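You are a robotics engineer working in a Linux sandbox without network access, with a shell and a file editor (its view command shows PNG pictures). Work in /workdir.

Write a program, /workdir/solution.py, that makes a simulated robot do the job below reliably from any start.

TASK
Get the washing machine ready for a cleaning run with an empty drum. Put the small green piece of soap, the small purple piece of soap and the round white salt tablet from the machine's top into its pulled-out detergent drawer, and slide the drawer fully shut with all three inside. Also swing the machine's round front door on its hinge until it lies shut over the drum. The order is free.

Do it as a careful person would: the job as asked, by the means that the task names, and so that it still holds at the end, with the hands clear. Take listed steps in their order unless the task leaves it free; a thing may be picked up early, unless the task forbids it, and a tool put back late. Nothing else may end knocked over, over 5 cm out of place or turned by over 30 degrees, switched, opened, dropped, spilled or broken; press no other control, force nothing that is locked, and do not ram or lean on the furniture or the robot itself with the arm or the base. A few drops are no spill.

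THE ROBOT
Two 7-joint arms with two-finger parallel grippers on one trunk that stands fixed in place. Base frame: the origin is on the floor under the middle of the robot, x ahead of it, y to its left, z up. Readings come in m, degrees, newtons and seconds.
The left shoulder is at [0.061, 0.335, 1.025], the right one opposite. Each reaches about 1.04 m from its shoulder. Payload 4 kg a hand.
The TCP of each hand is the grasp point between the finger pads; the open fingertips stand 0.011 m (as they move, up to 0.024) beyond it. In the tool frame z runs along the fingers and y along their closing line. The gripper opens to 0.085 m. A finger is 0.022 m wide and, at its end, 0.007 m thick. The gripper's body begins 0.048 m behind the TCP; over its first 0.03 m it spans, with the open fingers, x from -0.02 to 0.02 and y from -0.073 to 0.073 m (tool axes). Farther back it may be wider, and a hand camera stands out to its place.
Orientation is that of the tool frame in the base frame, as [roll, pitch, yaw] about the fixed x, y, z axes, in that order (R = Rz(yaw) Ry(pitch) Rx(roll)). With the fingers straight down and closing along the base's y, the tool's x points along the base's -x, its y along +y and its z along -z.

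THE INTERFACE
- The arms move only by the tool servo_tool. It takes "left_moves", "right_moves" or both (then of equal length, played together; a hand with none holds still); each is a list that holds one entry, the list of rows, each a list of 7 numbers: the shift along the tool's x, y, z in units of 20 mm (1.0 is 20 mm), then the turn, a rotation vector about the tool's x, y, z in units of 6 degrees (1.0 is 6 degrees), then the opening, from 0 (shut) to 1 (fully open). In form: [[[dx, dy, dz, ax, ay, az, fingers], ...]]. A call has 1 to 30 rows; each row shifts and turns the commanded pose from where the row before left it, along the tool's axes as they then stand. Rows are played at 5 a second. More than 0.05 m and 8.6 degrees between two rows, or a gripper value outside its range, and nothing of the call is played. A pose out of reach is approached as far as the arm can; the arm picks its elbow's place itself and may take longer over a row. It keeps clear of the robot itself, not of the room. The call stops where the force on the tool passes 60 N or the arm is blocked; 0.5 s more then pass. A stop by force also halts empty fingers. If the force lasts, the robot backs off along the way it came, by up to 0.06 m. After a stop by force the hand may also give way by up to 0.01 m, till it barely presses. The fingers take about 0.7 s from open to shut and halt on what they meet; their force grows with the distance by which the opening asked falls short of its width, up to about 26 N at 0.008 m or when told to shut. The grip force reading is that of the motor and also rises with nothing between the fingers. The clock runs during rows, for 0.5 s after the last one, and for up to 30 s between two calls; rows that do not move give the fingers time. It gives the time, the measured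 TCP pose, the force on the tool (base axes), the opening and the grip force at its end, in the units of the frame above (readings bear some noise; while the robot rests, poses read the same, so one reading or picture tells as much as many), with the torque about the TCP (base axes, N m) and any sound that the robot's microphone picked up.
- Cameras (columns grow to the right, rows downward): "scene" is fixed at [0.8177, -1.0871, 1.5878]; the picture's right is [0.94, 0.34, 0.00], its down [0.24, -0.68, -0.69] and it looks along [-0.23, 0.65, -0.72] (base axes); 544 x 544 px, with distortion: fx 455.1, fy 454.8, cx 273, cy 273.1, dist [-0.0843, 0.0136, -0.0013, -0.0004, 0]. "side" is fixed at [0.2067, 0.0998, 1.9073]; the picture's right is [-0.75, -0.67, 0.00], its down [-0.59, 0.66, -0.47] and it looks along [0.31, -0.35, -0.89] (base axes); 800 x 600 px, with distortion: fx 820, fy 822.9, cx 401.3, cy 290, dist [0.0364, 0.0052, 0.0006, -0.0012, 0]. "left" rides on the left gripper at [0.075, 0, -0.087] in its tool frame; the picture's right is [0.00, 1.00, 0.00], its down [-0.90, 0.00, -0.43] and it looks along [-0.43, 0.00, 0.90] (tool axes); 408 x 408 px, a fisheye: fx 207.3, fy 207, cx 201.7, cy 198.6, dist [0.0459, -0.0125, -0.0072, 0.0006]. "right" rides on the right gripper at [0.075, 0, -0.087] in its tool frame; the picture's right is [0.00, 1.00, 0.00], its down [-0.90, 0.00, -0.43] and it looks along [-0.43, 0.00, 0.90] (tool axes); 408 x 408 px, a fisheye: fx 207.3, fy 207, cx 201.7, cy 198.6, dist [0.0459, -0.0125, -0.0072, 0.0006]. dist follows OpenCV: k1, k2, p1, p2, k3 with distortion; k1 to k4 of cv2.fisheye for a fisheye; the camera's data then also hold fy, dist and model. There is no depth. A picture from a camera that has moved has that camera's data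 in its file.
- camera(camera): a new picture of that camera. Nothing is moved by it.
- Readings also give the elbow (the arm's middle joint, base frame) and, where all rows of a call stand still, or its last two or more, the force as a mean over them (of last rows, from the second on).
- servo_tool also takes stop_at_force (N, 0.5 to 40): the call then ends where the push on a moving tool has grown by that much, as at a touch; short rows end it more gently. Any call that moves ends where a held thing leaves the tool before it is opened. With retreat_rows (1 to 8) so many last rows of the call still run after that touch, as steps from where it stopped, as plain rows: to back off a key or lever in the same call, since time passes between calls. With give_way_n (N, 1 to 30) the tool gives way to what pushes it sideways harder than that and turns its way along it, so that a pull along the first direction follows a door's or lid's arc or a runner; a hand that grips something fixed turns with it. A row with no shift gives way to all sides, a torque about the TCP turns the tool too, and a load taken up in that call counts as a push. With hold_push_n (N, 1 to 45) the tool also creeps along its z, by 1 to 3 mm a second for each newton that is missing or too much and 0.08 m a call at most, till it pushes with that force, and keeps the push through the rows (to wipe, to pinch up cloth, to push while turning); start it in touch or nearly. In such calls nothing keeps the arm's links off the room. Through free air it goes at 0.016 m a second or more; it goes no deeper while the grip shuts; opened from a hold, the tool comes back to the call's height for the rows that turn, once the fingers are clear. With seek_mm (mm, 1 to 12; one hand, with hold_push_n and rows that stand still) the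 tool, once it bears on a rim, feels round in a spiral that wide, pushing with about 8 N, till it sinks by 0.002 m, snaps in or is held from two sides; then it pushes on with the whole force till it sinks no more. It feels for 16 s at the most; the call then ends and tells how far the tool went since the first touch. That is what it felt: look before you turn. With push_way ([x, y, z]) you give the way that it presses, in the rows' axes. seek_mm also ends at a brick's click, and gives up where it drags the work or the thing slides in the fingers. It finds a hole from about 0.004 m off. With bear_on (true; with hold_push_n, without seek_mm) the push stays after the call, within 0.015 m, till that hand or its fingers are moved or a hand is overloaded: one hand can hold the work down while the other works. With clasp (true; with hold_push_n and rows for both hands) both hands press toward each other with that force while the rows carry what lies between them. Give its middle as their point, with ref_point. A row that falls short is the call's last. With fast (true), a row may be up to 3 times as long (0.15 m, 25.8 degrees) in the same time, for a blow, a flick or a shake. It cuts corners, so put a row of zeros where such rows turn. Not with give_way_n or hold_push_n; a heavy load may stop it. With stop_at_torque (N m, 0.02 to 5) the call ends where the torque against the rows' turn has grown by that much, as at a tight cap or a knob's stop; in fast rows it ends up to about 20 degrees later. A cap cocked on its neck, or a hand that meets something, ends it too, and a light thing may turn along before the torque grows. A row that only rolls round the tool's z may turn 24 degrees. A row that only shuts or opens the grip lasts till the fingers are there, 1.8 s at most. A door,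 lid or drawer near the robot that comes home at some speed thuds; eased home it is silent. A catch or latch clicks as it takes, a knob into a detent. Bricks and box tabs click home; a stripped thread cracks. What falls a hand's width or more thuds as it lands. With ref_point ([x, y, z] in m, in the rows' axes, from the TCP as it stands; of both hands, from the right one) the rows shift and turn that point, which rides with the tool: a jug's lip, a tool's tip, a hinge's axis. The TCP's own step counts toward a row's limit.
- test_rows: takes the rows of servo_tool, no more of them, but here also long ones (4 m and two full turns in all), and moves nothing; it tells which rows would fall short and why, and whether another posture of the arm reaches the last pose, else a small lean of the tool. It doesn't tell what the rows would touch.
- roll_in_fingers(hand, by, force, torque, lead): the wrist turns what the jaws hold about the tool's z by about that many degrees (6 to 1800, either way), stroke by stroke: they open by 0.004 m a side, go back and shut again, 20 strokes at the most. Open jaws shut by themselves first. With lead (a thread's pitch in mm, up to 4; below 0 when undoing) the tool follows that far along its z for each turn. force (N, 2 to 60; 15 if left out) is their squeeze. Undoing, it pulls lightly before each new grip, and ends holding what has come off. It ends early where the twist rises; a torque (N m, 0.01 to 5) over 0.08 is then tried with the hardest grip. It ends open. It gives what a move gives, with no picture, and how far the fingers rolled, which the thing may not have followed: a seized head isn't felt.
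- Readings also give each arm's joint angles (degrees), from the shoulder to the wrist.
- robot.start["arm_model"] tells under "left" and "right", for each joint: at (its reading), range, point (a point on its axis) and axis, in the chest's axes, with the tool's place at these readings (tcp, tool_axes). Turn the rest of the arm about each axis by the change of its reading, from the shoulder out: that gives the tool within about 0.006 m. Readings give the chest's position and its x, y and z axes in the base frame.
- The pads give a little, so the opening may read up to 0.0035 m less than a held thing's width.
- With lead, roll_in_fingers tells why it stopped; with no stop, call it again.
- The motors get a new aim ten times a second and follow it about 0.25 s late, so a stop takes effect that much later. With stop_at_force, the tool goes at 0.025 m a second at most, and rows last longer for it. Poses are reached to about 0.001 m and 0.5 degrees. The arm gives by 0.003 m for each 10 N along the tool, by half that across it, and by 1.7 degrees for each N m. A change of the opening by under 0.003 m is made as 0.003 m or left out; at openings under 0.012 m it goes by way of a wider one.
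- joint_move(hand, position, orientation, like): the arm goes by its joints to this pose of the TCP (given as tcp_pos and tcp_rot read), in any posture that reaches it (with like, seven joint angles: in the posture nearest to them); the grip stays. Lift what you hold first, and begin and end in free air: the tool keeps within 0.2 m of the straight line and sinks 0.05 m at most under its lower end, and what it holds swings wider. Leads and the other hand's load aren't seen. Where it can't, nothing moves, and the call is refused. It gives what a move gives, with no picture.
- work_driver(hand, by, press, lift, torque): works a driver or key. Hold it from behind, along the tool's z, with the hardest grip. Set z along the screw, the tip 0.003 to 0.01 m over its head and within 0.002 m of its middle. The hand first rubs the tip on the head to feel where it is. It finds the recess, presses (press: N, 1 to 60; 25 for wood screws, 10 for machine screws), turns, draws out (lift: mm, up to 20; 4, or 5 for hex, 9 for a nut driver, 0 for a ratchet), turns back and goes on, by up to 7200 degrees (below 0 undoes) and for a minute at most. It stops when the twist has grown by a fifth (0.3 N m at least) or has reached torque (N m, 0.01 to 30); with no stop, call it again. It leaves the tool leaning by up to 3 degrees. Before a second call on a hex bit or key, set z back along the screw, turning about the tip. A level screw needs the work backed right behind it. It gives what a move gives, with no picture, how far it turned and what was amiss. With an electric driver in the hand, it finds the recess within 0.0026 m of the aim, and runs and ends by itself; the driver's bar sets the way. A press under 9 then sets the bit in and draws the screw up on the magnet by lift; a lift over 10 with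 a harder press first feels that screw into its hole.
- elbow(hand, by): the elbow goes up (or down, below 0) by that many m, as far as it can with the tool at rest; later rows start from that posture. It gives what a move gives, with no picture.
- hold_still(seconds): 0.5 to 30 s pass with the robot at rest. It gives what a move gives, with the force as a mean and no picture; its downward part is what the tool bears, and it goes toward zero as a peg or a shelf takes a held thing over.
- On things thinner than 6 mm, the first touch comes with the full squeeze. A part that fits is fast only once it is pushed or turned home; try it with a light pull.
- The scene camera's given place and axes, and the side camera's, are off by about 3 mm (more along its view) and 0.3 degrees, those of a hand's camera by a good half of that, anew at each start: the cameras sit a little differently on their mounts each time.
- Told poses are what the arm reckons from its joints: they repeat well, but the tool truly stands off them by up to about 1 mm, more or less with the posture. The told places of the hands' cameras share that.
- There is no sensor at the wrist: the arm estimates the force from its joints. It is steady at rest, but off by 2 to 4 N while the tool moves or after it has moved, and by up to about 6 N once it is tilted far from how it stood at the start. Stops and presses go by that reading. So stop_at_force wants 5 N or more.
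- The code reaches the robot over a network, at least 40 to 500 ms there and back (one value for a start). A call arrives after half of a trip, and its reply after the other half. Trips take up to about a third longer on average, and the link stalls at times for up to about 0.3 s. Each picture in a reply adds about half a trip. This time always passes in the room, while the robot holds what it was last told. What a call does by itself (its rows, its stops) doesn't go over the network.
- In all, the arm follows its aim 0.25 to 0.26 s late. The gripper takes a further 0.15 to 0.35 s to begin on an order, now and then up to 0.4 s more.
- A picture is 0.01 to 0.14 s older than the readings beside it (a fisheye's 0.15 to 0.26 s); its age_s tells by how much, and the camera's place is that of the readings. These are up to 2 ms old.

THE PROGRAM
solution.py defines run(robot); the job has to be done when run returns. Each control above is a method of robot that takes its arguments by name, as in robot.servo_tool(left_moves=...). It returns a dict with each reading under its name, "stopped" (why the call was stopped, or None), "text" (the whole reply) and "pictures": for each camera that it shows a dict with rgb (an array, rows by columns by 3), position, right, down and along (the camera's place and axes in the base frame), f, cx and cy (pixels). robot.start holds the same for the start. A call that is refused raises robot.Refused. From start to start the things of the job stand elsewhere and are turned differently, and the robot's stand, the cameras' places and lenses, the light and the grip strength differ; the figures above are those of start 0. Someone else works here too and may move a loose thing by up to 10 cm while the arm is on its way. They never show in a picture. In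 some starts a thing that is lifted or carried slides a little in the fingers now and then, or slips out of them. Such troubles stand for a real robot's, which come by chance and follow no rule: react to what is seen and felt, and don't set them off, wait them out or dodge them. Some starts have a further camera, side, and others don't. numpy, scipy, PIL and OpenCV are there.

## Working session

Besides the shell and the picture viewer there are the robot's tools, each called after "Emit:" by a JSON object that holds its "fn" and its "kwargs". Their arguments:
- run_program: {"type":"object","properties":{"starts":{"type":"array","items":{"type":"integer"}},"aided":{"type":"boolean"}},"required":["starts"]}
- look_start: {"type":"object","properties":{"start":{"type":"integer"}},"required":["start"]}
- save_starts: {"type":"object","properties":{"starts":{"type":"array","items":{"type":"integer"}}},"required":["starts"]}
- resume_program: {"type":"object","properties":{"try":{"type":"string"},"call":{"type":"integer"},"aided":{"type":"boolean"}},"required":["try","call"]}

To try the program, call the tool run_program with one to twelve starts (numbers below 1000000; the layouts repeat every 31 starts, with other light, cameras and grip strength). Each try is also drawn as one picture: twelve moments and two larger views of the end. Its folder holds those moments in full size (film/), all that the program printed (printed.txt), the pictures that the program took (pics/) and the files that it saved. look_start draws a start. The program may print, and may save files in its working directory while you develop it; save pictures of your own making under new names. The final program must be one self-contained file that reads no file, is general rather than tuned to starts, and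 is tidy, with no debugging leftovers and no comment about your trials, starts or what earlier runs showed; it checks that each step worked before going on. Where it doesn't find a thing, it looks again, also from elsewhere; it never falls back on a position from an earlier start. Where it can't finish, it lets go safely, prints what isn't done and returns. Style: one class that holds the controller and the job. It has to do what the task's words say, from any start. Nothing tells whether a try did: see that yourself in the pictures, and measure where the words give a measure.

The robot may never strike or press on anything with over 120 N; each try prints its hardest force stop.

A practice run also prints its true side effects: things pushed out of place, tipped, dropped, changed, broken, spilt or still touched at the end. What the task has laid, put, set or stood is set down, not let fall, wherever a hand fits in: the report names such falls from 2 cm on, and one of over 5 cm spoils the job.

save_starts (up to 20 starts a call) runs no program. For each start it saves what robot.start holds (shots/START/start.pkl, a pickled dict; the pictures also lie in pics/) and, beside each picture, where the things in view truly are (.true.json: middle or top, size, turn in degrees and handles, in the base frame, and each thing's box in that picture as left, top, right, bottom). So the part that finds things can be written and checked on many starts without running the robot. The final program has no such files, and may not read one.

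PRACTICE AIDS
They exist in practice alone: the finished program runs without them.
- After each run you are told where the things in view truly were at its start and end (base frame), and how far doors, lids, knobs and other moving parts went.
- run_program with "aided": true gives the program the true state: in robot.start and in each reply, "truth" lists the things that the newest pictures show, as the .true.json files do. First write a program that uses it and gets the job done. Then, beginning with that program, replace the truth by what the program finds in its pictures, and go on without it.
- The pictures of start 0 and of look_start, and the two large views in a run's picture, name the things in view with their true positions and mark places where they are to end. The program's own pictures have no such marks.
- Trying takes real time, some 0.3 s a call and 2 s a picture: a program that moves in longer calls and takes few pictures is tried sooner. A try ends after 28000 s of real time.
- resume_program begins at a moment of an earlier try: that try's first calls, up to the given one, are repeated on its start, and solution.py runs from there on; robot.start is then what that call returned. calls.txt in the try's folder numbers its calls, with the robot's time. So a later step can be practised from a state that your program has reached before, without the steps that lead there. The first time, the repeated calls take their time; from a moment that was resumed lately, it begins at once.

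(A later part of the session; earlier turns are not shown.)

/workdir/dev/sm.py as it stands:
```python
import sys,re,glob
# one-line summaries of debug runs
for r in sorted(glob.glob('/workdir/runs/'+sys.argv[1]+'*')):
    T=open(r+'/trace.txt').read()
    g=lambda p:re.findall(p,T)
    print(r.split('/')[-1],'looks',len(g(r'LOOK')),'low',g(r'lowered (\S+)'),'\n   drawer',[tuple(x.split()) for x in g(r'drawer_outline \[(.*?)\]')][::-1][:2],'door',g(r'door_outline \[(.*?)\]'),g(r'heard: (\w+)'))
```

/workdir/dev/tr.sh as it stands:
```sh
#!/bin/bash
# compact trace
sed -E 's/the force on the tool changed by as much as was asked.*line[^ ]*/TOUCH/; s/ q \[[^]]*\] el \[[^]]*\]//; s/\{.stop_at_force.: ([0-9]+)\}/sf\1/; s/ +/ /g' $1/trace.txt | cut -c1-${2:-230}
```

Emit:
{"fn": "run_program", "kwargs": {"starts": [208,209,210,212,215,216,186,190]}}

```text
start 208: the program ran to its end; ended at 203 s after 97 calls; force stops 0; side effects: none; picture: runs/013_start208/film.png
truly, at the start (base frame, m): salt tablet middle [0.498, -0.124, 0.858], turned 147.0 degrees; detergent drawer top [0.448, -0.269, 0.72], turned -45.0 degrees; soap end middle [0.586, -0.225, 0.857], turned -36.0 degrees; soap end middle [0.691, 0.067, 0.857], turned -61.0 degrees; detergent drawer middle [0.436, -0.281, 0.748], slid to 0.15 (shut 0.0, open 0.16); washing machine door middle [0.412, -0.422, 0.44], turned to 60.0 degrees (shut 0.0, open 150.0); iron plug middle [0.51, 0.268, 0.948], turned -135.0 degrees; washing machine cord middle [0.802, -0.12, 0.83]; washing machine programme dial middle [0.646, -0.396, 0.765], turned to -0.0 degrees (shut 0.0, open 315.0)
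truly, at the end (base frame, m): salt tablet middle [0.579, -0.205, 0.728], turned 80.0 degrees; soap end middle [0.513, -0.138, 0.727], turned -45.0 degrees; soap end middle [0.544, -0.169, 0.727], turned -136.0 degrees; detergent drawer middle [0.542, -0.175, 0.748], slid to -0.0 (shut 0.0, open 0.16); washing machine door middle [0.625, -0.35, 0.44], turned to -0.0 degrees (shut 0.0, open 150.0); washing machine programme dial middle [0.646, -0.396, 0.765], turned to -0.0 degrees (shut 0.0, open 315.0); iron plug middle [0.51, 0.268, 0.948], turned -135.0 degrees; washing machine plug middle [0.579, -0.338, 0.685], turned -149.0 degrees; washing machine temperature button middle [0.721, -0.462, 0.752], slid to -0.0 (shut 0.0, open 0.003)
truly, parts that move: detergent drawer slides from 0 (shut) to 160 (open) mm: 150 at the start, -0 to 152.5 on the way, -0 at the end; washing machine door turns from 0 (shut) to 150 (open) degrees: 60 at the start, -0 to 60 on the way, -0 at the end; washing machine programme dial turns from 0 (shut) to 315 (open) degrees: -0 at the start, -0 to -0 on the way, -0 at the end; washing machine temperature button slides from 0 (shut) to 3 (open) mm: -0 at the start, -0 to -0 on the way, -0 at the end; washer tap turns from 0 (shut) to 170 (open) degrees: -0 at the start, -0 to -0 on the way, -0 at the end; washing machine start button slides from 0 (shut) to 3 (open) mm: -0 at the start, -0 to -0 on the way, -0 at the end; washing machine drum turns from 0 (shut) to 360 (open) degrees: 0 at the start, 0 to 0 on the way, 0 at the end
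Done.

start 209: the program ran to its end; ended at 237 s after 116 calls; force stops 0; side effects: none; picture: runs/013_start209/film.png
truly, at the start (base frame, m): salt tablet middle [0.749, -0.322, 0.858], turned -60.0 degrees; detergent drawer top [0.448, -0.269, 0.72], turned -45.0 degrees; soap end middle [0.723, -0.014, 0.857], turned 90.0 degrees; soap end middle [0.876, -0.218, 0.857], turned -75.0 degrees; detergent drawer middle [0.436, -0.281, 0.748], slid to 0.15 (shut 0.0, open 0.16); washing machine door middle [0.412, -0.422, 0.44], turned to 60.0 degrees (shut 0.0, open 150.0); iron plug middle [0.51, 0.268, 0.948], turned -135.0 degrees; washing machine programme dial middle [0.646, -0.396, 0.765], turned to -0.0 degrees (shut 0.0, open 315.0); washing machine temperature button middle [0.721, -0.462, 0.752], slid to -0.0 (shut 0.0, open 0.003); washing machine plug middle [0.579, -0.338, 0.685], turned -149.0 degrees
truly, at the end (base frame, m): salt tablet middle [0.58, -0.205, 0.728], turned -106.0 degrees; soap end middle [0.513, -0.136, 0.727], turned 45.0 degrees; soap end middle [0.546, -0.171, 0.727], turned -135.0 degrees; detergent drawer middle [0.542, -0.175, 0.748], slid to -0.0 (shut 0.0, open 0.16); washing machine door middle [0.625, -0.35, 0.44], turned to -0.0 degrees (shut 0.0, open 150.0); washing machine programme dial middle [0.646, -0.396, 0.765], turned to -0.0 degrees (shut 0.0, open 315.0); iron plug middle [0.51, 0.268, 0.948], turned -135.0 degrees; washing machine plug middle [0.579, -0.338, 0.685], turned -149.0 degrees; washing machine temperature button middle [0.721, -0.462, 0.752], slid to -0.0 (shut 0.0, open 0.003); washing machine start button middle [0.788, -0.527, 0.742], slid to -0.0 (shut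 0.0, open 0.003)
truly, parts that move: detergent drawer slides from 0 (shut) to 160 (open) mm: 150 at the start, -0 to 154.7 on the way, -0 at the end; washing machine door turns from 0 (shut) to 150 (open) degrees: 60 at the start, -0 to 60 on the way, -0 at the end; washing machine programme dial turns from 0 (shut) to 315 (open) degrees: -0 at the start, -0 to -0 on the way, -0 at the end; washing machine temperature button slides from 0 (shut) to 3 (open) mm: -0 at the start, -0 to -0 on the way, -0 at the end; washing machine start button slides from 0 (shut) to 3 (open) mm: -0 at the start, -0 to -0 on the way, -0 at the end; washing machine drum turns from 0 (shut) to 360 (open) degrees: 0 at the start, 0 to 0 on the way, 0 at the end
load_one: the thing slipped out of the fingers
load_one: the purple soap is not where it was seen
Done.

start 210: the program ran to its end; ended at 234 s after 123 calls; force stops 0; side effects: none; picture: runs/013_start210/film.png
truly, at the start (base frame, m): salt tablet middle [0.757, -0.262, 0.858], turned 105.0 degrees; detergent drawer top [0.448, -0.269, 0.72], turned -45.0 degrees; soap end middle [0.71, -0.086, 0.857], turned 117.0 degrees; soap end middle [0.875, -0.3, 0.857], turned -116.0 degrees; detergent drawer middle [0.436, -0.281, 0.748], slid to 0.15 (shut 0.0, open 0.16); washing machine door middle [0.412, -0.422, 0.44], turned to 60.0 degrees (shut 0.0, open 150.0); iron plug middle [0.51, 0.268, 0.948], turned -135.0 degrees; washing machine programme dial middle [0.646, -0.396, 0.765], turned to -0.0 degrees (shut 0.0, open 315.0)
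truly, at the end (base frame, m): salt tablet middle [0.516, -0.139, 0.728], turned 53.0 degrees; soap end middle [0.583, -0.206, 0.727], turned 45.0 degrees; soap end middle [0.549, -0.172, 0.727], turned -135.0 degrees; detergent drawer middle [0.542, -0.175, 0.748], slid to -0.0 (shut 0.0, open 0.16); washing machine door middle [0.625, -0.35, 0.44], turned to -0.0 degrees (shut 0.0, open 150.0); iron plug middle [0.51, 0.268, 0.948], turned -135.0 degrees; washing machine programme dial middle [0.646, -0.396, 0.765], turned to -0.0 degrees (shut 0.0, open 315.0); washing machine plug middle [0.579, -0.338, 0.685], turned -149.0 degrees; washing machine temperature button middle [0.721, -0.462, 0.752], slid to -0.0 (shut 0.0, open 0.003); washing machine start button middle [0.788, -0.527, 0.742], slid to -0.0 (shut 0.0, open 0.003)
truly, parts that move: detergent drawer slides from 0 (shut) to 160 (open) mm: 150 at the start, -0 to 156.1 on the way, -0 at the end; washing machine door turns from 0 (shut) to 150 (open) degrees: 60 at the start, -0 to 60 on the way, -0 at the end; washing machine programme dial turns from 0 (shut) to 315 (open) degrees: -0 at the start, -0 to -0 on the way, -0 at the end; washing machine temperature button slides from 0 (shut) to 3 (open) mm: -0 at the start, -0 to -0 on the way, -0 at the end; washer tap turns from 0 (shut) to 170 (open) degrees: -0 at the start, -0 to -0 on the way, -0 at the end; washing machine start button slides from 0 (shut) to 3 (open) mm: -0 at the start, -0 to -0 on the way, -0 at the end; washing machine drum turns from 0 (shut) to 360 (open) degrees: 0 at the start, 0 to 0 on the way, 0 at the end
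Not done: the drawer is not shut

start 212: the program ran to its end; ended at 237 s after 134 calls; force stops 0; side effects: none; picture: runs/013_start212/film.png
truly, at the start (base frame, m): salt tablet middle [0.673, -0.089, 0.858], turned -18.0 degrees; detergent drawer top [0.519, -0.269, 0.72], turned -45.0 degrees; soap end middle [0.716, -0.146, 0.857], turned 148.0 degrees; soap end middle [0.812, 0.021, 0.857], turned 47.0 degrees; detergent drawer middle [0.506, -0.281, 0.748], slid to 0.15 (shut 0.0, open 0.16); washing machine door middle [0.483, -0.422, 0.44], turned to 60.0 degrees (shut 0.0, open 150.0); iron plug middle [0.581, 0.268, 0.948], turned -135.0 degrees
truly, at the end (base frame, m): salt tablet middle [0.651, -0.204, 0.728], turned -87.0 degrees; soap end middle [0.581, -0.134, 0.727], turned 135.0 degrees; soap end middle [0.616, -0.169, 0.727], turned -45.0 degrees; detergent drawer middle [0.612, -0.175, 0.748], slid to -0.0 (shut 0.0, open 0.16); washing machine door middle [0.696, -0.35, 0.44], turned to -0.0 degrees (shut 0.0, open 150.0); washing machine programme dial middle [0.717, -0.396, 0.765], turned to -0.0 degrees (shut 0.0, open 315.0); washing machine plug middle [0.65, -0.338, 0.685], turned -149.0 degrees; washing machine temperature button middle [0.792, -0.462, 0.752], slid to -0.0 (shut 0.0, open 0.003); iron plug middle [0.581, 0.268, 0.948], turned -135.0 degrees; washing machine start button middle [0.859, -0.527, 0.742], slid to -0.0 (shut 0.0, open 0.003)
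truly, parts that move: detergent drawer slides from 0 (shut) to 160 (open) mm: 150 at the start, -0 to 150 on the way, -0 at the end; washing machine door turns from 0 (shut) to 150 (open) degrees: 60 at the start, -0 to 60 on the way, -0 at the end; washing machine programme dial turns from 0 (shut) to 315 (open) degrees: -0 at the start, -0 to -0 on the way, -0 at the end; washing machine temperature button slides from 0 (shut) to 3 (open) mm: -0 at the start, -0 to -0 on the way, -0 at the end; washing machine start button slides from 0 (shut) to 3 (open) mm: -0 at the start, -0 to -0 on the way, -0 at the end; washing machine drum turns from 0 (shut) to 360 (open) degrees: 0 at the start, 0 to 0 on the way, 0 at the end
load_one: the thing slipped out of the fingers
load_one: the thing slipped out of the fingers
Done.

start 215: the program ran to its end; ended at 193 s after 88 calls; force stops 0; side effects: none; picture: runs/013_start215/film.png
truly, at the start (base frame, m): salt tablet middle [0.536, -0.198, 0.858], turned 13.0 degrees; detergent drawer top [0.448, -0.269, 0.72], turned -45.0 degrees; soap end middle [0.724, -0.086, 0.857], turned 29.0 degrees; soap end middle [0.617, 0.016, 0.857], turned -153.0 degrees; detergent drawer middle [0.435, -0.282, 0.748], slid to 0.15 (shut 0.0, open 0.16); washing machine door middle [0.412, -0.422, 0.44], turned to 60.0 degrees (shut 0.0, open 150.0); iron plug middle [0.51, 0.268, 0.948], turned -135.0 degrees; washing machine programme dial middle [0.646, -0.396, 0.765], turned to -0.0 degrees (shut 0.0, open 315.0)
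truly, at the end (base frame, m): salt tablet middle [0.576, -0.193, 0.728], turned -46.0 degrees; soap end middle [0.541, -0.157, 0.727], turned -46.0 degrees; soap end middle [0.51, -0.125, 0.727], turned -136.0 degrees; detergent drawer middle [0.542, -0.175, 0.748], slid to -0.0 (shut 0.0, open 0.16); washing machine door middle [0.625, -0.35, 0.44], turned to -0.0 degrees (shut 0.0, open 150.0); washing machine programme dial middle [0.646, -0.396, 0.765], turned to -0.0 degrees (shut 0.0, open 315.0); iron plug middle [0.51, 0.268, 0.948], turned -135.0 degrees; washing machine plug middle [0.579, -0.338, 0.685], turned -149.0 degrees; washing machine temperature button middle [0.721, -0.462, 0.752], slid to -0.0 (shut 0.0, open 0.003); washing machine start button middle [0.788, -0.528, 0.742], slid to -0.0 (shut 0.0, open 0.003)
truly, parts that move: detergent drawer slides from 0 (shut) to 160 (open) mm: 150 at the start, -0 to 150 on the way, -0 at the end; washing machine door turns from 0 (shut) to 150 (open) degrees: 60 at the start, -0 to 60 on the way, -0 at the end; washing machine programme dial turns from 0 (shut) to 315 (open) degrees: -0 at the start, -0 to -0 on the way, -0 at the end; washing machine temperature button slides from 0 (shut) to 3 (open) mm: -0 at the start, -0 to -0 on the way, -0 at the end; washing machine start button slides from 0 (shut) to 3 (open) mm: -0 at the start, -0 to -0 on the way, -0 at the end; washer tap turns from 0 (shut) to 170 (open) degrees: -0 at the start, -0 to -0 on the way, -0 at the end; washing machine drum turns from 0 (shut) to 360 (open) degrees: 0 at the start, 0 to 0 on the way, 0 at the end
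Done.

start 216: the program ran to its end; ended at 203 s after 88 calls; force stops 0; side effects: none; picture: runs/013_start216/film.png
truly, at the start (base frame, m): salt tablet middle [0.673, -0.225, 0.858], turned 126.0 degrees; detergent drawer top [0.448, -0.339, 0.72], turned -45.0 degrees; soap end middle [0.599, -0.076, 0.857], turned -124.0 degrees; soap end middle [0.577, -0.233, 0.857], turned 155.0 degrees; detergent drawer middle [0.435, -0.352, 0.748], slid to 0.15 (shut 0.0, open 0.16); washing machine door middle [0.412, -0.493, 0.44], turned to 60.0 degrees (shut 0.0, open 150.0); iron plug middle [0.51, 0.197, 0.948], turned -135.0 degrees; washing machine programme dial middle [0.646, -0.467, 0.765], turned to -0.0 degrees (shut 0.0, open 315.0); washing machine plug middle [0.579, -0.409, 0.685], turned -149.0 degrees; washing machine temperature button middle [0.721, -0.533, 0.752], slid to -0.0 (shut 0.0, open 0.003)
truly, at the end (base frame, m): salt tablet middle [0.548, -0.243, 0.728], turned 72.0 degrees; soap end middle [0.512, -0.205, 0.727], turned 135.0 degrees; soap end middle [0.581, -0.276, 0.727], turned 135.0 degrees; detergent drawer middle [0.542, -0.246, 0.748], slid to -0.0 (shut 0.0, open 0.16); washing machine door middle [0.625, -0.421, 0.44], turned to -0.0 degrees (shut 0.0, open 150.0); washing machine programme dial middle [0.646, -0.467, 0.765], turned to -0.0 degrees (shut 0.0, open 315.0); iron plug middle [0.51, 0.197, 0.948], turned -135.0 degrees; washing machine plug middle [0.579, -0.409, 0.685], turned -149.0 degrees; washing machine temperature button middle [0.721, -0.533, 0.752], slid to -0.0 (shut 0.0, open 0.003); washing machine start button middle [0.788, -0.598, 0.742], slid to -0.0 (shut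 0.0, open 0.003)
truly, parts that move: detergent drawer slides from 0 (shut) to 160 (open) mm: 150 at the start, -0 to 150 on the way, -0 at the end; washing machine door turns from 0 (shut) to 150 (open) degrees: 60 at the start, -0 to 60 on the way, -0 at the end; washing machine programme dial turns from 0 (shut) to 315 (open) degrees: -0 at the start, -0 to -0 on the way, -0 at the end; washing machine temperature button slides from 0 (shut) to 3 (open) mm: -0 at the start, -0 to -0 on the way, -0 at the end; washing machine start button slides from 0 (shut) to 3 (open) mm: -0 at the start, -0 to -0 on the way, -0 at the end; washer tap turns from 0 (shut) to 170 (open) degrees: -0 at the start, -0 to -0 on the way, -0 at the end; washing machine drum turns from 0 (shut) to 360 (open) degrees: 0 at the start, 0 to 0 on the way, 0 at the end
Done.

start 186: the program ran to its end; ended at 238 s after 128 calls; force stops 0; side effects: none; picture: runs/013_start186/film.png
truly, at the start (base frame, m): salt tablet middle [0.718, -0.1, 0.858], turned -121.0 degrees; detergent drawer top [0.519, -0.339, 0.72], turned -45.0 degrees; soap end middle [0.841, -0.11, 0.857], turned -52.0 degrees; soap end middle [0.928, -0.277, 0.857], turned -54.0 degrees; detergent drawer middle [0.506, -0.352, 0.748], slid to 0.15 (shut 0.0, open 0.16); washing machine door middle [0.483, -0.493, 0.44], turned to 60.0 degrees (shut 0.0, open 150.0); iron plug middle [0.581, 0.197, 0.948], turned -135.0 degrees; washing machine cord middle [0.872, -0.191, 0.83]
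truly, at the end (base frame, m): salt tablet middle [0.65, -0.273, 0.728], turned 172.0 degrees; soap end middle [0.584, -0.203, 0.727], turned -45.0 degrees; soap end middle [0.616, -0.238, 0.727], turned -135.0 degrees; detergent drawer middle [0.612, -0.246, 0.748], slid to -0.0 (shut 0.0, open 0.16); washing machine door middle [0.696, -0.421, 0.44], turned to -0.0 degrees (shut 0.0, open 150.0); washing machine programme dial middle [0.717, -0.467, 0.765], turned to -0.0 degrees (shut 0.0, open 315.0); washing machine plug middle [0.65, -0.409, 0.685], turned -149.0 degrees; washing machine temperature button middle [0.792, -0.533, 0.752], slid to -0.0 (shut 0.0, open 0.003); iron plug middle [0.581, 0.197, 0.948], turned -135.0 degrees; washing machine start button middle [0.858, -0.598, 0.742], slid to -0.0 (shut 0.0, open 0.003)
truly, parts that move: detergent drawer slides from 0 (shut) to 160 (open) mm: 150 at the start, -0 to 150 on the way, -0 at the end; washing machine door turns from 0 (shut) to 150 (open) degrees: 60 at the start, -0 to 60 on the way, -0 at the end; washing machine programme dial turns from 0 (shut) to 315 (open) degrees: -0 at the start, -0 to -0 on the way, -0 at the end; washing machine temperature button slides from 0 (shut) to 3 (open) mm: -0 at the start, -0 to -0 on the way, -0 at the end; washer tap turns from 0 (shut) to 170 (open) degrees: -0 at the start, -0 to -0 on the way, -0 at the end; washing machine start button slides from 0 (shut) to 3 (open) mm: -0 at the start, -0 to -0 on the way, -0 at the end; washing machine drum turns from 0 (shut) to 360 (open) degrees: 0 at the start, 0 to 0 on the way, 0 at the end
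load_one: the thing slipped out of the fingers
Done.

start 190: the program ran to its end; ended at 220 s after 110 calls; force stops 0; side effects: none; picture: runs/013_start190/film.png
truly, at the start (base frame, m): salt tablet middle [0.704, -0.016, 0.858], turned 164.0 degrees; detergent drawer top [0.484, -0.233, 0.72], turned -45.0 degrees; soap end middle [0.713, 0.064, 0.857], turned -59.0 degrees; soap end middle [1.007, -0.287, 0.857], turned 6.0 degrees; detergent drawer middle [0.471, -0.246, 0.748], slid to 0.15 (shut 0.0, open 0.16); washing machine door middle [0.447, -0.387, 0.44], turned to 60.0 degrees (shut 0.0, open 150.0); iron plug middle [0.546, 0.303, 0.948], turned -135.0 degrees; washing machine programme dial middle [0.681, -0.361, 0.765], turned to -0.0 degrees (shut 0.0, open 315.0); washing machine temperature button middle [0.757, -0.427, 0.752], slid to -0.0 (shut 0.0, open 0.003); washing machine start button middle [0.823, -0.492, 0.742], slid to -0.0 (shut 0.0, open 0.003); washing machine plug middle [0.614, -0.303, 0.685], turned -149.0 degrees
truly, at the end (base frame, m): salt tablet middle [0.618, -0.172, 0.728], turned 90.0 degrees; soap end middle [0.549, -0.101, 0.727], turned -46.0 degrees; soap end middle [0.584, -0.138, 0.727], turned -44.0 degrees; detergent drawer middle [0.577, -0.14, 0.748], slid to -0.0 (shut 0.0, open 0.16); washing machine door middle [0.66, -0.314, 0.44], turned to -0.0 degrees (shut 0.0, open 150.0); iron plug middle [0.546, 0.303, 0.948], turned -135.0 degrees; washing machine programme dial middle [0.681, -0.361, 0.765], turned to -0.0 degrees (shut 0.0, open 315.0); washing machine plug middle [0.614, -0.303, 0.685], turned -149.0 degrees; washing machine temperature button middle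 [0.757, -0.427, 0.752], slid to -0.0 (shut 0.0, open 0.003); washing machine start button middle [0.823, -0.492, 0.742], slid to -0.0 (shut 0.0, open 0.003)
truly, parts that move: detergent drawer slides from 0 (shut) to 160 (open) mm: 150 at the start, -0 to 151.6 on the way, -0 at the end; washing machine door turns from 0 (shut) to 150 (open) degrees: 60 at the start, -0 to 60 on the way, -0 at the end; washing machine programme dial turns from 0 (shut) to 315 (open) degrees: -0 at the start, -0 to -0 on the way, -0 at the end; washing machine temperature button slides from 0 (shut) to 3 (open) mm: -0 at the start, -0 to -0 on the way, -0 at the end; washing machine start button slides from 0 (shut) to 3 (open) mm: -0 at the start, -0 to -0 on the way, -0 at the end; washer tap turns from 0 (shut) to 170 (open) degrees: -0 at the start, -0 to -0 on the way, -0 at the end; washing machine drum turns from 0 (shut) to 360 (open) degrees: 0 at the start, 0 to 0 on the way, 0 at the end
Done.
```

View /workdir/runs/012_start204/film.png

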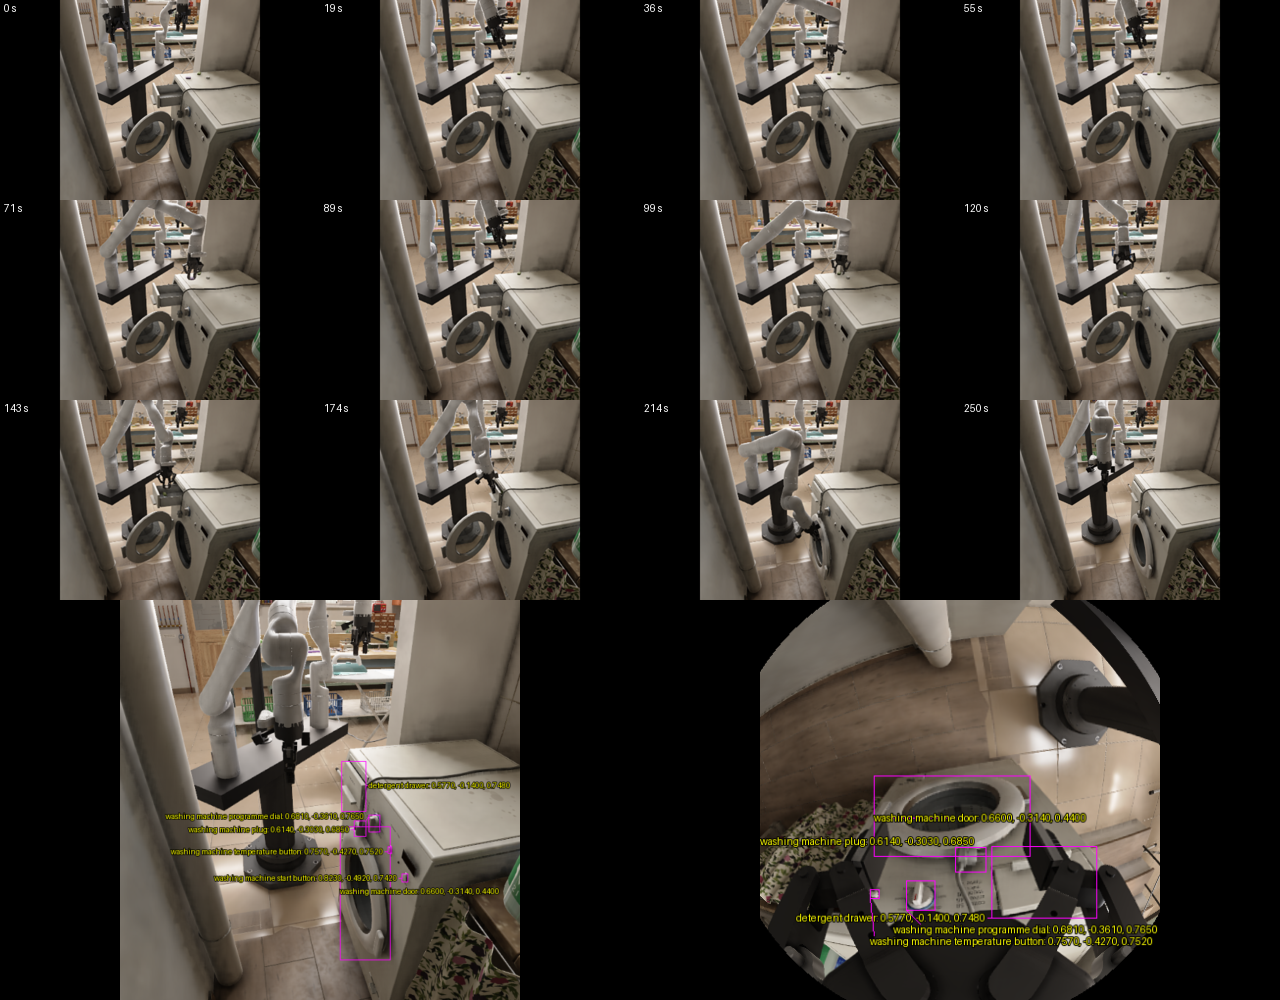

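```bash
cd /workdir/dev; python sm.py 012; ./tr.sh ../runs/012_start204 150 | head -120
```

```text
012_start187 looks 19 low ['0.0004', '0.0007', '0.0003', '0.0001'] 
   drawer [('0.004', '1.1798'), ('0.15', '1.5664')] door ['60.      1.6332', '-1.5     1.3604'] ['thud', 'click']
012_start188 looks 18 low ['0.0004', '0.0006', '0.003'] 
   drawer [('-0.001', '1.209'), ('0.15', '1.7038')] door ['61.      1.5332', '0.     1.2286'] ['thud', 'click']
012_start191 looks 16 low ['-0.0002', '0.0013', '-0.0003', '0.0'] 
   drawer [('0.001', '1.1566'), ('0.156', '1.6031')] door ['60.      1.6153', '-1.5     1.4078'] ['click']
012_start193 looks 17 low ['0.0', '0.0003', '0.0001', '-0.0004'] 
   drawer [('0.003', '1.2815'), ('0.154', '1.6651')] door ['61.      1.5951', '0.5   1.327'] ['click']
012_start196 looks 16 low ['-0.0003', '0.0', '0.0', '0.0'] 
   drawer [('-0.001', '1.3503'), ('0.15', '1.6417')] door ['60.      1.5822', '-1.      1.2415'] ['thud', 'click']
012_start197 looks 16 low ['-0.0002', '0.0', '-0.0002', '-0.0001'] 
   drawer [('0.001', '1.2258'), ('0.152', '1.6733')] door ['61.      1.5826', '1.     1.4026'] ['click']
012_start198 looks 16 low ['0.0', '0.0', '-0.0001', '0.0001'] 
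   drawer [('0.', '1.3121'), ('0.151', '1.5261')] door ['60.5     1.5945', '0.5    1.2569'] ['click']
012_start202 looks 15 low ['-0.0001', '0.0001', '-0.0008'] 
   drawer [('0.003', '0.9248'), ('0.151', '1.4695')] door ['60.      1.5698', '-0.5     1.2658'] ['click']
012_start204 looks 20 low ['0.0002', '0.0001', '0.0002'] 
   drawer [('0.003', '0.9428'), ('0.154', '1.1582')] door ['59.5     1.5764', '2.     1.0251', '2.5    1.0199', '1.5    0.9964'] ['thud', 'click']
012_start205 looks 19 low ['0.0001', '-0.0003', '0.0004', '-0.0002'] 
   drawer [('0.004', '1.0251'), ('0.153', '1.3943')] door ['60.      1.5706', '0.5    1.3091'] ['click']
012_start206 looks 16 low ['0.0003', '-0.0003', '0.0001', '0.0'] 
   drawer [('0.002', '0.9637'), ('0.151', '1.1669')] door ['58.5     1.5456', '0.     0.9344'] ['click']
012_start207 looks 17 low ['0.0', '0.0', '0.0003', '-0.0003', '0.0'] 
   drawer [('0.002', '1.226'), ('0.152', '1.708')] door ['60.5     1.5935', '0.5   1.359'] ['thud', 'click']
 play None
groove [ 0.4919 -0.172 0. ] -45.0 [1.1125 0. 0.5673 0.2194]
 play t 12.8 [ 0.1204 -0.0007 1.0996 55.0421 24.9 ] gap 0.0851 F [-2.1, 0.4, -0.8] 
 posture t 19.1 [ 0.1204 0. 1.1003 55.0574 25.2 ] gap 0.0851 F [-1.9, -1.3, 1.6] 
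 play t 20.1 [ 0.1189 0.0003 1.0998 55.0574 25.2 ] gap 0.0851 F [-0.8, -1.6, 1.4] 
LOOK 0 locate_machine
groove [ 0.4919 -0.1635 0. ] -45.0 [0.5017 0. 0.4246 0.19 ]
groove [ 0.4898 -0.1614 0. ] -45.25 [0.6792 0. 0.4268 0.354 ]
 play t 24.9 [-0.0004 -0.0712 0.9302 -0.3757 14.9 ] gap 0.0851 F [-1.1, 1.4, 1.7] 
LOOK 1 measure_drawer
outline drawer_outline [0.154 1.1639]
find green soap 0.72 0.0 None
find purple soap 0.72 0.0 None
find tablet 0.72 0.16 [-0.0115 -0.1025 0. ]
 play t 30.0 [ 0.1196 0.0008 1.0981 55.15 24.9 ] gap 0.0851 F [-1.0, 0.0, 1.1] 
 posture t 30.0 [ 0.1196 0.0008 1.0981 55.15 24.9 ] gap 0.0851 F [-1.0, 0.0, 1.1] 
LOOK 2 survey_top
find green soap 0.85 0.73 [ -0.0334 0.201 152. ]
find purple soap 0.85 0.81 [ 0.0219 0.0948 76. ]
find tablet 0.85 1.14 [0.05 0.226 0. ]
plan purple soap [ 0.0219 0.0948 0.8752 76. 0. ] [0.052] [0.1468 0.1298 0.0698]
 play t 35.5 [ 0.022 0.0945 0.9366 75.75 -0.1 ] gap 0.0521 F [-1.2, 0.4, 0.3] 
LOOK 3 line_up
find purple soap 0.85 0.81 [ 0.0225 0.0938 74. ]
plan purple soap [ 0.0225 0.0938 0.8752 74. 0. ] [0.052] [0.1475 0.1331 0.07 ]
 play t 38.4 [ 0.022 0.0938 0.9099 74.25 0. ] gap 0.0524 F [-1.1, -1.1, -0.6] 
 play sf8 t 40.5 [ 0.0235 0.0935 0.875 73.75 -0.1 ] gap 0.0521 F [0.3, -0.6, 0.9] 
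 fingers (0.0,) 0.0 20.5
 fingers (np.float64(0.052),) 0.0528 0.1
 play t 45.5 [ 0.0228 0.0938 0.9355 73.75 0. ] gap 0.0524 F [-1.5, 0.6, -1.8] 
 play t 47.9 [ 0.1202 -0.0001 1.0991 55.1918 24.7 ] gap 0.0524 F [-0.6, 0.6, 0.5] 
RECOVERED
 play t 50.2 [ 0.001 -0.0695 0.9298 -0.1708 15.3002] gap 0.0851 F [-0.4, 0.3, 0.5] 
LOOK 4 measure_drawer
outline drawer_outline [0.153 1.2031]
find green soap 0.72 0.0 None
find purple soap 0.72 0.0 None
find tablet 0.72 0.12 [-0.01 -0.1015 0. ]
 play t 54.5 [ 0.12 0.0009 1.0992 54.85 24.7 ] gap 0.0851 F [-0.4, 2.3, 0.3] 
 posture t 54.5 [ 0.12 0.0009 1.0992 54.85 24.7 ] gap 0.0851 F [-0.4, 2.3, 0.3] 
LOOK 5 survey_top
find green soap 0.85 0.73 [ -0.033 0.201 152. ]
find purple soap 0.85 0.75 [-0.0458 0.0953 66. ]
find tablet 0.85 1.18 [0.0515 0.226 0. ]
plan purple soap [-0.0458 0.0953 0.8752 66. 0. ] [0.052] [0.166 0.0856 0.0761]
 play t 59.7 [-0.0453 0.0949 0.9348 66.2498 0.1 ] gap 0.0524 F [-0.2, -0.6, 0.5] 
LOOK 6 line_up
find purple soap 0.85 0.85 [-0.0444 0.0947 68. ]
plan purple soap [-0.0444 0.0947 0.8752 68. 0. ] [0.052] [0.1662 0.085 0.077 ]
 play t 62.5 [-0.0441 0.0945 0.9105 67.7493 0.2 ] gap 0.0524 F [-0.3, -1.2, 1.2] 
 play sf8 t 64.9 [-0.0441 0.0944 0.8745 68.149 -0.2 ] gap 0.0524 F [1.0, 0.3, 0.6] 
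 fingers (0.0,) 0.0296 24.0
 play t 68.1 [-0.0451 0.0943 0.9051 68.1507 -0.2 ] gap 0.0296 F [-2.0, 1.1, -1.0] 
 play t 70.9 [ 0.1007 0.0801 0.904 0.0495 -0.3 ] gap 0.0296 F [-0.1, 0.2, 0.2] 
 play t 73.2 [ 0.0903 -0.0642 0.8219 -0.3495 -0.3 ] gap 0.0296 F [-1.3, 0.4, -0.2] 
 play sf6 t 77.5 [ 0.0893 -0.0637 0.7452 0.2505 -0.3 ] gap 0.0296 F [-0.1, -0.8, 1.2] stopped in row 16 (right hand): TOUCH as far along as the tool g
lowered 0.0002
 fingers (0.0406,) 0.0403 0.1
 play t 82.9 [ 0.0886 -0.0634 0.9304 0.1493 -0.2 ] gap 0.0403 F [-0.4, 0.1, -1.4] 
 play t 84.8 [ 0.0007 -0.07 0.93 -0.25 15.3 ] gap 0.0851 F [-0.5, -1.6, 0.1] 
LOOK 7 measure_drawer
outline drawer_outline [0.153 1.1463]
find green soap 0.72 0.0 None
find purple soap 0.72 0.91 [ 0.09 -0.0621 2. ]
find tablet 0.72 0.12 [-0.0145 -0.127 0. ]
 play t 88.9 [ 0.1194 0.0009 1.099 55.0246 24.7003] gap 0.0851 F [0.4, 0.5, 0.3] 
 posture t 88.9 [ 0.1194 0.0009 1.099 55.0246 24.7003] gap 0.0851 F [0.4, 0.5, 0.3] 
LOOK 8 survey_top
find green soap 0.85 0.74 [ -0.033 0.2009 152. ]
find tablet 0.85 1.21 [0.05 0.226 0. ]
plan green soap [ -0.033 0.2009 0.8756 -28. 0. ] [0.047] [0.0639 0.0407 0.0447]
 play t 94.3 [ -0.0346 0.2009 0.9369 -27.9503 -0.1 ] gap 0.0471 F [-0.1, 0.4, 2.0] 
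LOOK 9 line_up
find green soap 0.85 0.84 [ -0.0284 0.1975 146. ]
plan green soap [ -0.0284 0.1975 0.8756 -34. 0. ] [0.047] [0.0661 0.045 0.0383]
 play t 97.1 [ -0.0276 0.1976 0.9119 -34.25 -0.2 ] gap 0.0471 F [-1.1, 0.7, -0.8] 
 play sf8 t 99.5 [ -0.0291 0.1974 0.8744 -33.5498 -0.1 ] gap 0.0471 F [-0.8, -1.2, -0.3] 
 fingers (0.0,) 0.0247 24.4
 play t 102.7 [ -0.0291 0.1974 0.9046 -33.6498 -0.1 ] gap 0.0247 F [-1.9, -0.5, 0.3] 
 play t 104.6 [0.0037 0.0794 0.905 0.05 0. ] gap 0.0247 F [0.7, 0.4, 0.8] 
 play t 107.0 [-0.0061 -0.0635 0.8219 0.05 0. ] gap 0.0247 F [-1.8, -1.3, 0.9] 
 play sf6 t 111.2 [-0.0069 -0.0636 0.7449 0.0507 -0.1 ] gap 0.0247 F [-0.7, 0.1, 2.7] stopped in row 16 (right hand): TOUCH as far along as the tool g
lowered 0.0001
 fingers (0.035699999999999996,) 0.0357 0.2
 play t 116.5 [-0.0063 -0.0643 0.9297 0.05 0. ] gap 0.0357 F [-0.8, -0.3, 1.3] 
 play t 118.4 [ 0.0005 -0.0692 0.9298 -0.3757 14.9 ] gap 0.0847 F [-1.0, 1.0, -0.4] 
LOOK 10 measure_drawer
outline drawer_outline [0.153 1.1485]
find green soap 0.72 0.84 [ -0.0069 -0.062 178. ]
find purple soap 0.72 0.91 [ 0.09 -0.062 178. ]
find tablet 0.72 0.19 [-0.0115 -0.097 0. ]
 play t 122.6 [ 0.1193 0.0001 1.1002 55.3076 25.1 ] gap 0.0847 F [-0.7, 1.4, -0.7] 
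 posture t 124.5 [ 0.1196 -0. 1.1001 55.25 25.1 ] gap 0.0847 F [0.5, -0.7, 0.8] 
LOOK 11 survey_top
find tablet 0.85 1.14 [0.05 0.226 0. ]
plan salt tablet [ 0.0488 0.2232 0.877 67.5 10. ] [0.049] [0.074 0.1002 0.1066]
 play t 129.4 [ 0.0479 0.2185 0.9362 67.216 9.8001] gap 0.0486 F [-0.3, 0.0, 0.8] 
LOOK 12 line_up
find tablet 0.85 1.13 [0.0495 0.227 0. ]
plan salt tablet [ 0.0483 0.2242 0.877 67.5 10. ] [0.049] [0.0732 0.0995 0.1072]
 play t 132.2 [ 0.0469 0.2218 0.912 67.5325 10.1 ] gap 0.0486 F [0.1, 0.4, 1.0] 
 play sf8 t 134.6 [ 0.0485 0.2241 0.8766 67.65 10.1 ] gap 0.0486 F [-0.1, 0.4, 0.6] 
 fingers (0.0,) 0.027 24.8
 play t 138.1 [ 0.0489 0.224 0.9055 67.7153 10.0001] gap 0.027 F [-0.1, 1.5, 0.6] 
 play t 140.8 [ 0.0483 0.0806 0.9067 -0.05 9.9 ] gap 0.027 F [0.3, -0.2, -0.8] 
 play t 143.2 [ 0.0383 -0.0643 0.8234 0.05 10. ] gap 0.027 F [-1.9, 0.9, 0.6] 
 play sf6 t 147.4 [ 0.0389 -0.0641 0.7469 0.0328 9.9 ] gap 0.027 F [-0.3, -1.3, 0.8] stopped in row 16 (right hand): TOUCH as far along as the tool go
lowered 0.0002
 fingers (0.038,) 0.0384 0.0
 play t 152.8 [ 0.0391 -0.0639 0.9305 0.05 10. ] gap 0.0384 F [-1.2, 0.1, -0.1] 
 play t 154.5 [-0.0003 -0.0704 0.9292 0.55 15.1 ] gap 0.0851 F [-0.2, 0.0, 0.4] 
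LOOK 13 measure_drawer
outline drawer_outline [0.153 1.1818]
find green soap 0.72 0.86 [-0.0067 -0.0617 2. ]
find purple soap 0.72 0.93 [ 0.0897 -0.0618 178. ]
find tablet 0.72 1.09 [ 0.0425 -0.0625 0. ]
 play t 157.2 [-0.0001 -0.0696 0.9305 -0.35 15.1 ] gap 0.0851 F [-0.5, 0.9, 0.2] 
LOOK 14 measure_drawer
outline drawer_outline [0.154 1.1582]
 play t 162.4 [ 0.1701 -0.2202 0.8992 -100.25 0. ] gap 0.0851 F [-2.1, -0.7, 0.0] 
```

```bash
cd /workdir/dev; python sm.py 013; ./tr.sh ../runs/013_start210 170 | sed -n '/LOOK 1[1-9]/,$p' | head -110
```

```text
013_start186 looks 20 low ['0.0001', '-0.0001', '-0.0001', '0.0', '0.0001'] 
   drawer [('0.003', '1.0088'), ('0.154', '1.454')] door ['61.      1.5519', '0.5    1.2315'] ['click']
013_start190 looks 17 low ['0.0', '0.0003', '-0.0002', '0.0001', '0.0'] 
   drawer [('0.001', '1.0448'), ('0.154', '1.3984')] door ['61.      1.5116', '-0.5     1.2635'] ['thud', 'click']
013_start208 looks 18 low ['-0.0001', '0.0001', '-0.0001'] 
   drawer [('0.002', '0.9949'), ('0.156', '1.6098')] door ['61.     1.579', '-1.     1.273'] ['click']
013_start209 looks 21 low ['-0.0004', '0.0003', '-0.0001'] 
   drawer [('-0.001', '1.3685'), ('0.157', '1.6096')] door ['61.      1.5837', '-1.      1.3507'] ['thud', 'click']
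013_start210 looks 20 low ['0.0004', '0.0004', '0.0001', '0.0001'] 
   drawer [('-0.003', '1.0457'), ('-0.004', '1.1159')] door ['61.5     1.5441', '-1.5     1.3436'] ['thud', 'click']
013_start212 looks 22 low ['-0.0001', '-0.0002', '0.0001', '0.0001'] 
   drawer [('0.', '1.2517'), ('0.15', '1.6933')] door ['60.      1.6185', '-1.5     1.3663'] ['thud', 'click']
013_start215 looks 15 low ['0.0009', '0.0', '-0.0003'] 
   drawer [('0.006', '0.9811'), ('0.156', '1.0945')] door ['58.5     1.5727', '1.     0.8148'] ['click']
013_start216 looks 15 low ['-0.0001', '-0.0002', '-0.0003'] 
   drawer [('0.', '1.2323'), ('0.151', '1.6874')] door ['60.5     1.6085', '-0.5     1.3115'] ['click']
LOOK 11 measure_drawer
outline drawer_outline [0.155 1.4982]
find green soap 0.72 0.89 [ 0.0908 -0.0642 90. ]
find purple soap 0.72 0.9 [ 0.0428 -0.0646 92. ]
find tablet 0.72 1.09 [-0.004 -0.0645 0. ]
 play t 118.3 [-0.0004 -0.0701 0.9307 0.3 15. ] gap 0.0851 F [1.2, 1.2, -0.2] 
LOOK 12 measure_drawer
outline drawer_outline [0.155 1.5394]
 play t 122.9 [ 0.1697 -0.2204 0.9003 -100.3 -0.3 ] gap 0.0851 F [-0.5, 2.2, 2.0] 
 posture t 122.9 [ 0.1697 -0.2204 0.9003 -100.3 -0.3 ] gap 0.0851 F [-0.5, 2.2, 2.0] 
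 play t 124.7 [ 0.0703 -0.1904 0.8415 -90. 0.3 ] gap 0.0 F [0.2, -0.1, 1.1] 
 play sf8 t 126.8 [ 0.0694 -0.1898 0.8022 -90.1 0.2 ] gap 0.0 F [1.5, -0.1, 0.9] 
 play sf12 t 133.9 [ 0.0694 -0.0268 0.7993 -89.9442 -16.2001] gap 0.0 F [-1.1, 0.9, 1.5] 
 play sf12 t 139.8 [ 0.0693 -0.007 0.7985 -89.7618 -18.0001] gap 0.0 F [-8.4, -6.0, 7.0] heard: thud
 play t 141.8 [ 0.0693 -0.0523 0.9285 -89.6312 -18.2 ] gap 0.0 F [0.4, 1.3, 1.3] 
 play t 145.0 [ 0.0002 -0.0694 0.9308 0.0766 14.8002] gap 0.0851 F [1.5, -0.3, 1.0] 
LOOK 13 measure_drawer
outline drawer_outline [-0.004 1.103]
 play t 146.9 [-0.0004 -0.07 0.9295 -0.0738 15.2 ] gap 0.0851 F [0.9, 0.8, 1.7] 
LOOK 14 measure_drawer
outline drawer_outline [-0.004 1.0287]
 play t 151.5 [ 0.1705 -0.2209 0.8997 -99.8997 -0.1 ] gap 0.0851 F [0.6, 1.6, 0.2] 
 posture t 153.1 [ 0.1699 -0.2203 0.8998 -99.9003 0.2 ] gap 0.0851 F [-0.1, 0.8, 1.3] 
 play t 155.6 [ 0.0704 -0.0366 0.8389 -90.0521 -15.1001] gap 0.0 F [2.1, 1.4, 0.4] 
 play sf8 t 158.0 [ 0.0708 -0.0368 0.7988 -90.1 -14.6 ] gap 0.0 F [2.2, 1.9, 1.1] 
 play sf12 t 158.9 [ 0.0696 -0.0279 0.7986 -90.0721 -16.2 ] gap 0.0 F [0.9, 0.7, 0.8] 
 play sf12 t 165.1 [ 0.0694 -0.0068 0.7979 -90.3 -17.4 ] gap 0.0 F [-7.3, -6.6, 3.8] 
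 play t 167.1 [ 0.0698 -0.0528 0.9292 -90.1311 -18.1 ] gap 0.0 F [0.4, 0.3, -0.6] 
 play t 170.3 [-0.0006 -0.0695 0.9299 0.4 14.9 ] gap 0.0851 F [1.0, -0.2, 1.2] 
LOOK 15 measure_drawer
outline drawer_outline [-0.004 1.0747]
 play t 172.3 [ 0.0006 -0.0702 0.9308 0.2 14.8 ] gap 0.0851 F [1.1, -0.1, 1.3] 
LOOK 16 measure_drawer
outline drawer_outline [-0.004 1.1159]
 play t 176.9 [ 0.1696 -0.22 0.9001 -100.2 -0.5 ] gap 0.0851 F [0.9, 0.7, 1.0] 
 posture t 176.9 [ 0.1696 -0.22 0.9001 -100.2 -0.5 ] gap 0.0851 F [0.9, 0.7, 1.0] 
 play t 179.6 [ 0.0698 -0.0382 0.837 -89.9 -14.3 ] gap 0.0 F [-0.1, 1.3, 0.9] 
 play sf8 t 181.8 [ 0.0695 -0.0361 0.7984 -89.8508 -14.7001] gap 0.0 F [0.5, 1.1, 2.3] 
 play sf12 t 182.7 [ 0.0705 -0.0277 0.7984 -90.1153 -16.4002] gap 0.0 F [-0.1, 0.2, 1.1] 
 play sf12 t 188.9 [ 0.0705 -0.0067 0.7979 -90.4701 -17.4 ] gap 0.0 F [-6.7, -7.3, 4.3] 
 play t 190.9 [ 0.0706 -0.053 0.9296 -90.0947 -18.4002] gap 0.0 F [0.5, 0.2, 1.0] 
 play t 194.0 [-0.0006 -0.0691 0.9298 -0.2029 14.9003] gap 0.0851 F [0.5, 0.5, 1.4] 
LOOK 17 measure_drawer
outline drawer_outline [-0.003 1.0457]
 play t 198.6 [ 0.1707 -0.2199 0.9 -99.9 -0.1 ] gap 0.0851 F [-0.3, -0.2, 0.2] 
 posture t 198.6 [ 0.1707 -0.2199 0.9 -99.9 -0.1 ] gap 0.0851 F [-0.3, -0.2, 0.2] 
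 play t 199.4 [ 0.1694 -0.2201 0.9003 -100.0003 -0.2 ] gap 0.0851 F [0.4, -0.2, 0.1] 
LOOK 18 measure_door
outline door_outline [61.5 1.5441]
 play t 203.7 [ 0.0968 -0.3145 0.6994 -135.8002 -0.1 ] gap 0.0 F [1.0, 1.2, 2.2] 
 play sf8 t 207.9 [ 0.0969 -0.3138 0.6146 -136.3 0. ] gap 0.0 F [1.0, -0.5, 1.1] 
 play sf15 t 223.3 [ 0.3168 -0.0605 0.6051 -92.9505 -29.9003] gap 0.0 F [0.3, 0.7, 1.9] 
 play sf18 t 228.0 [ 0.3202 -0.0371 0.6042 -88.4492 -29.5 ] gap 0.0 F [-0.2, 0.1, 2.1] stopped in row 21 (right hand): TOUCH as far along as the tool got heard: click
 play t 230.2 [ 0.3218 -0.128 0.7541 -88.1 -30.1 ] gap 0.0 F [0.8, 2.3, 0.6] 
 play t 232.5 [ 0.1702 -0.219 0.8998 -100.0007 -0.2 ] gap 0.0851 F [-0.2, 1.0, 0.5] 
LOOK 19 measure_door
outline door_outline [-1.5 1.3436]
```

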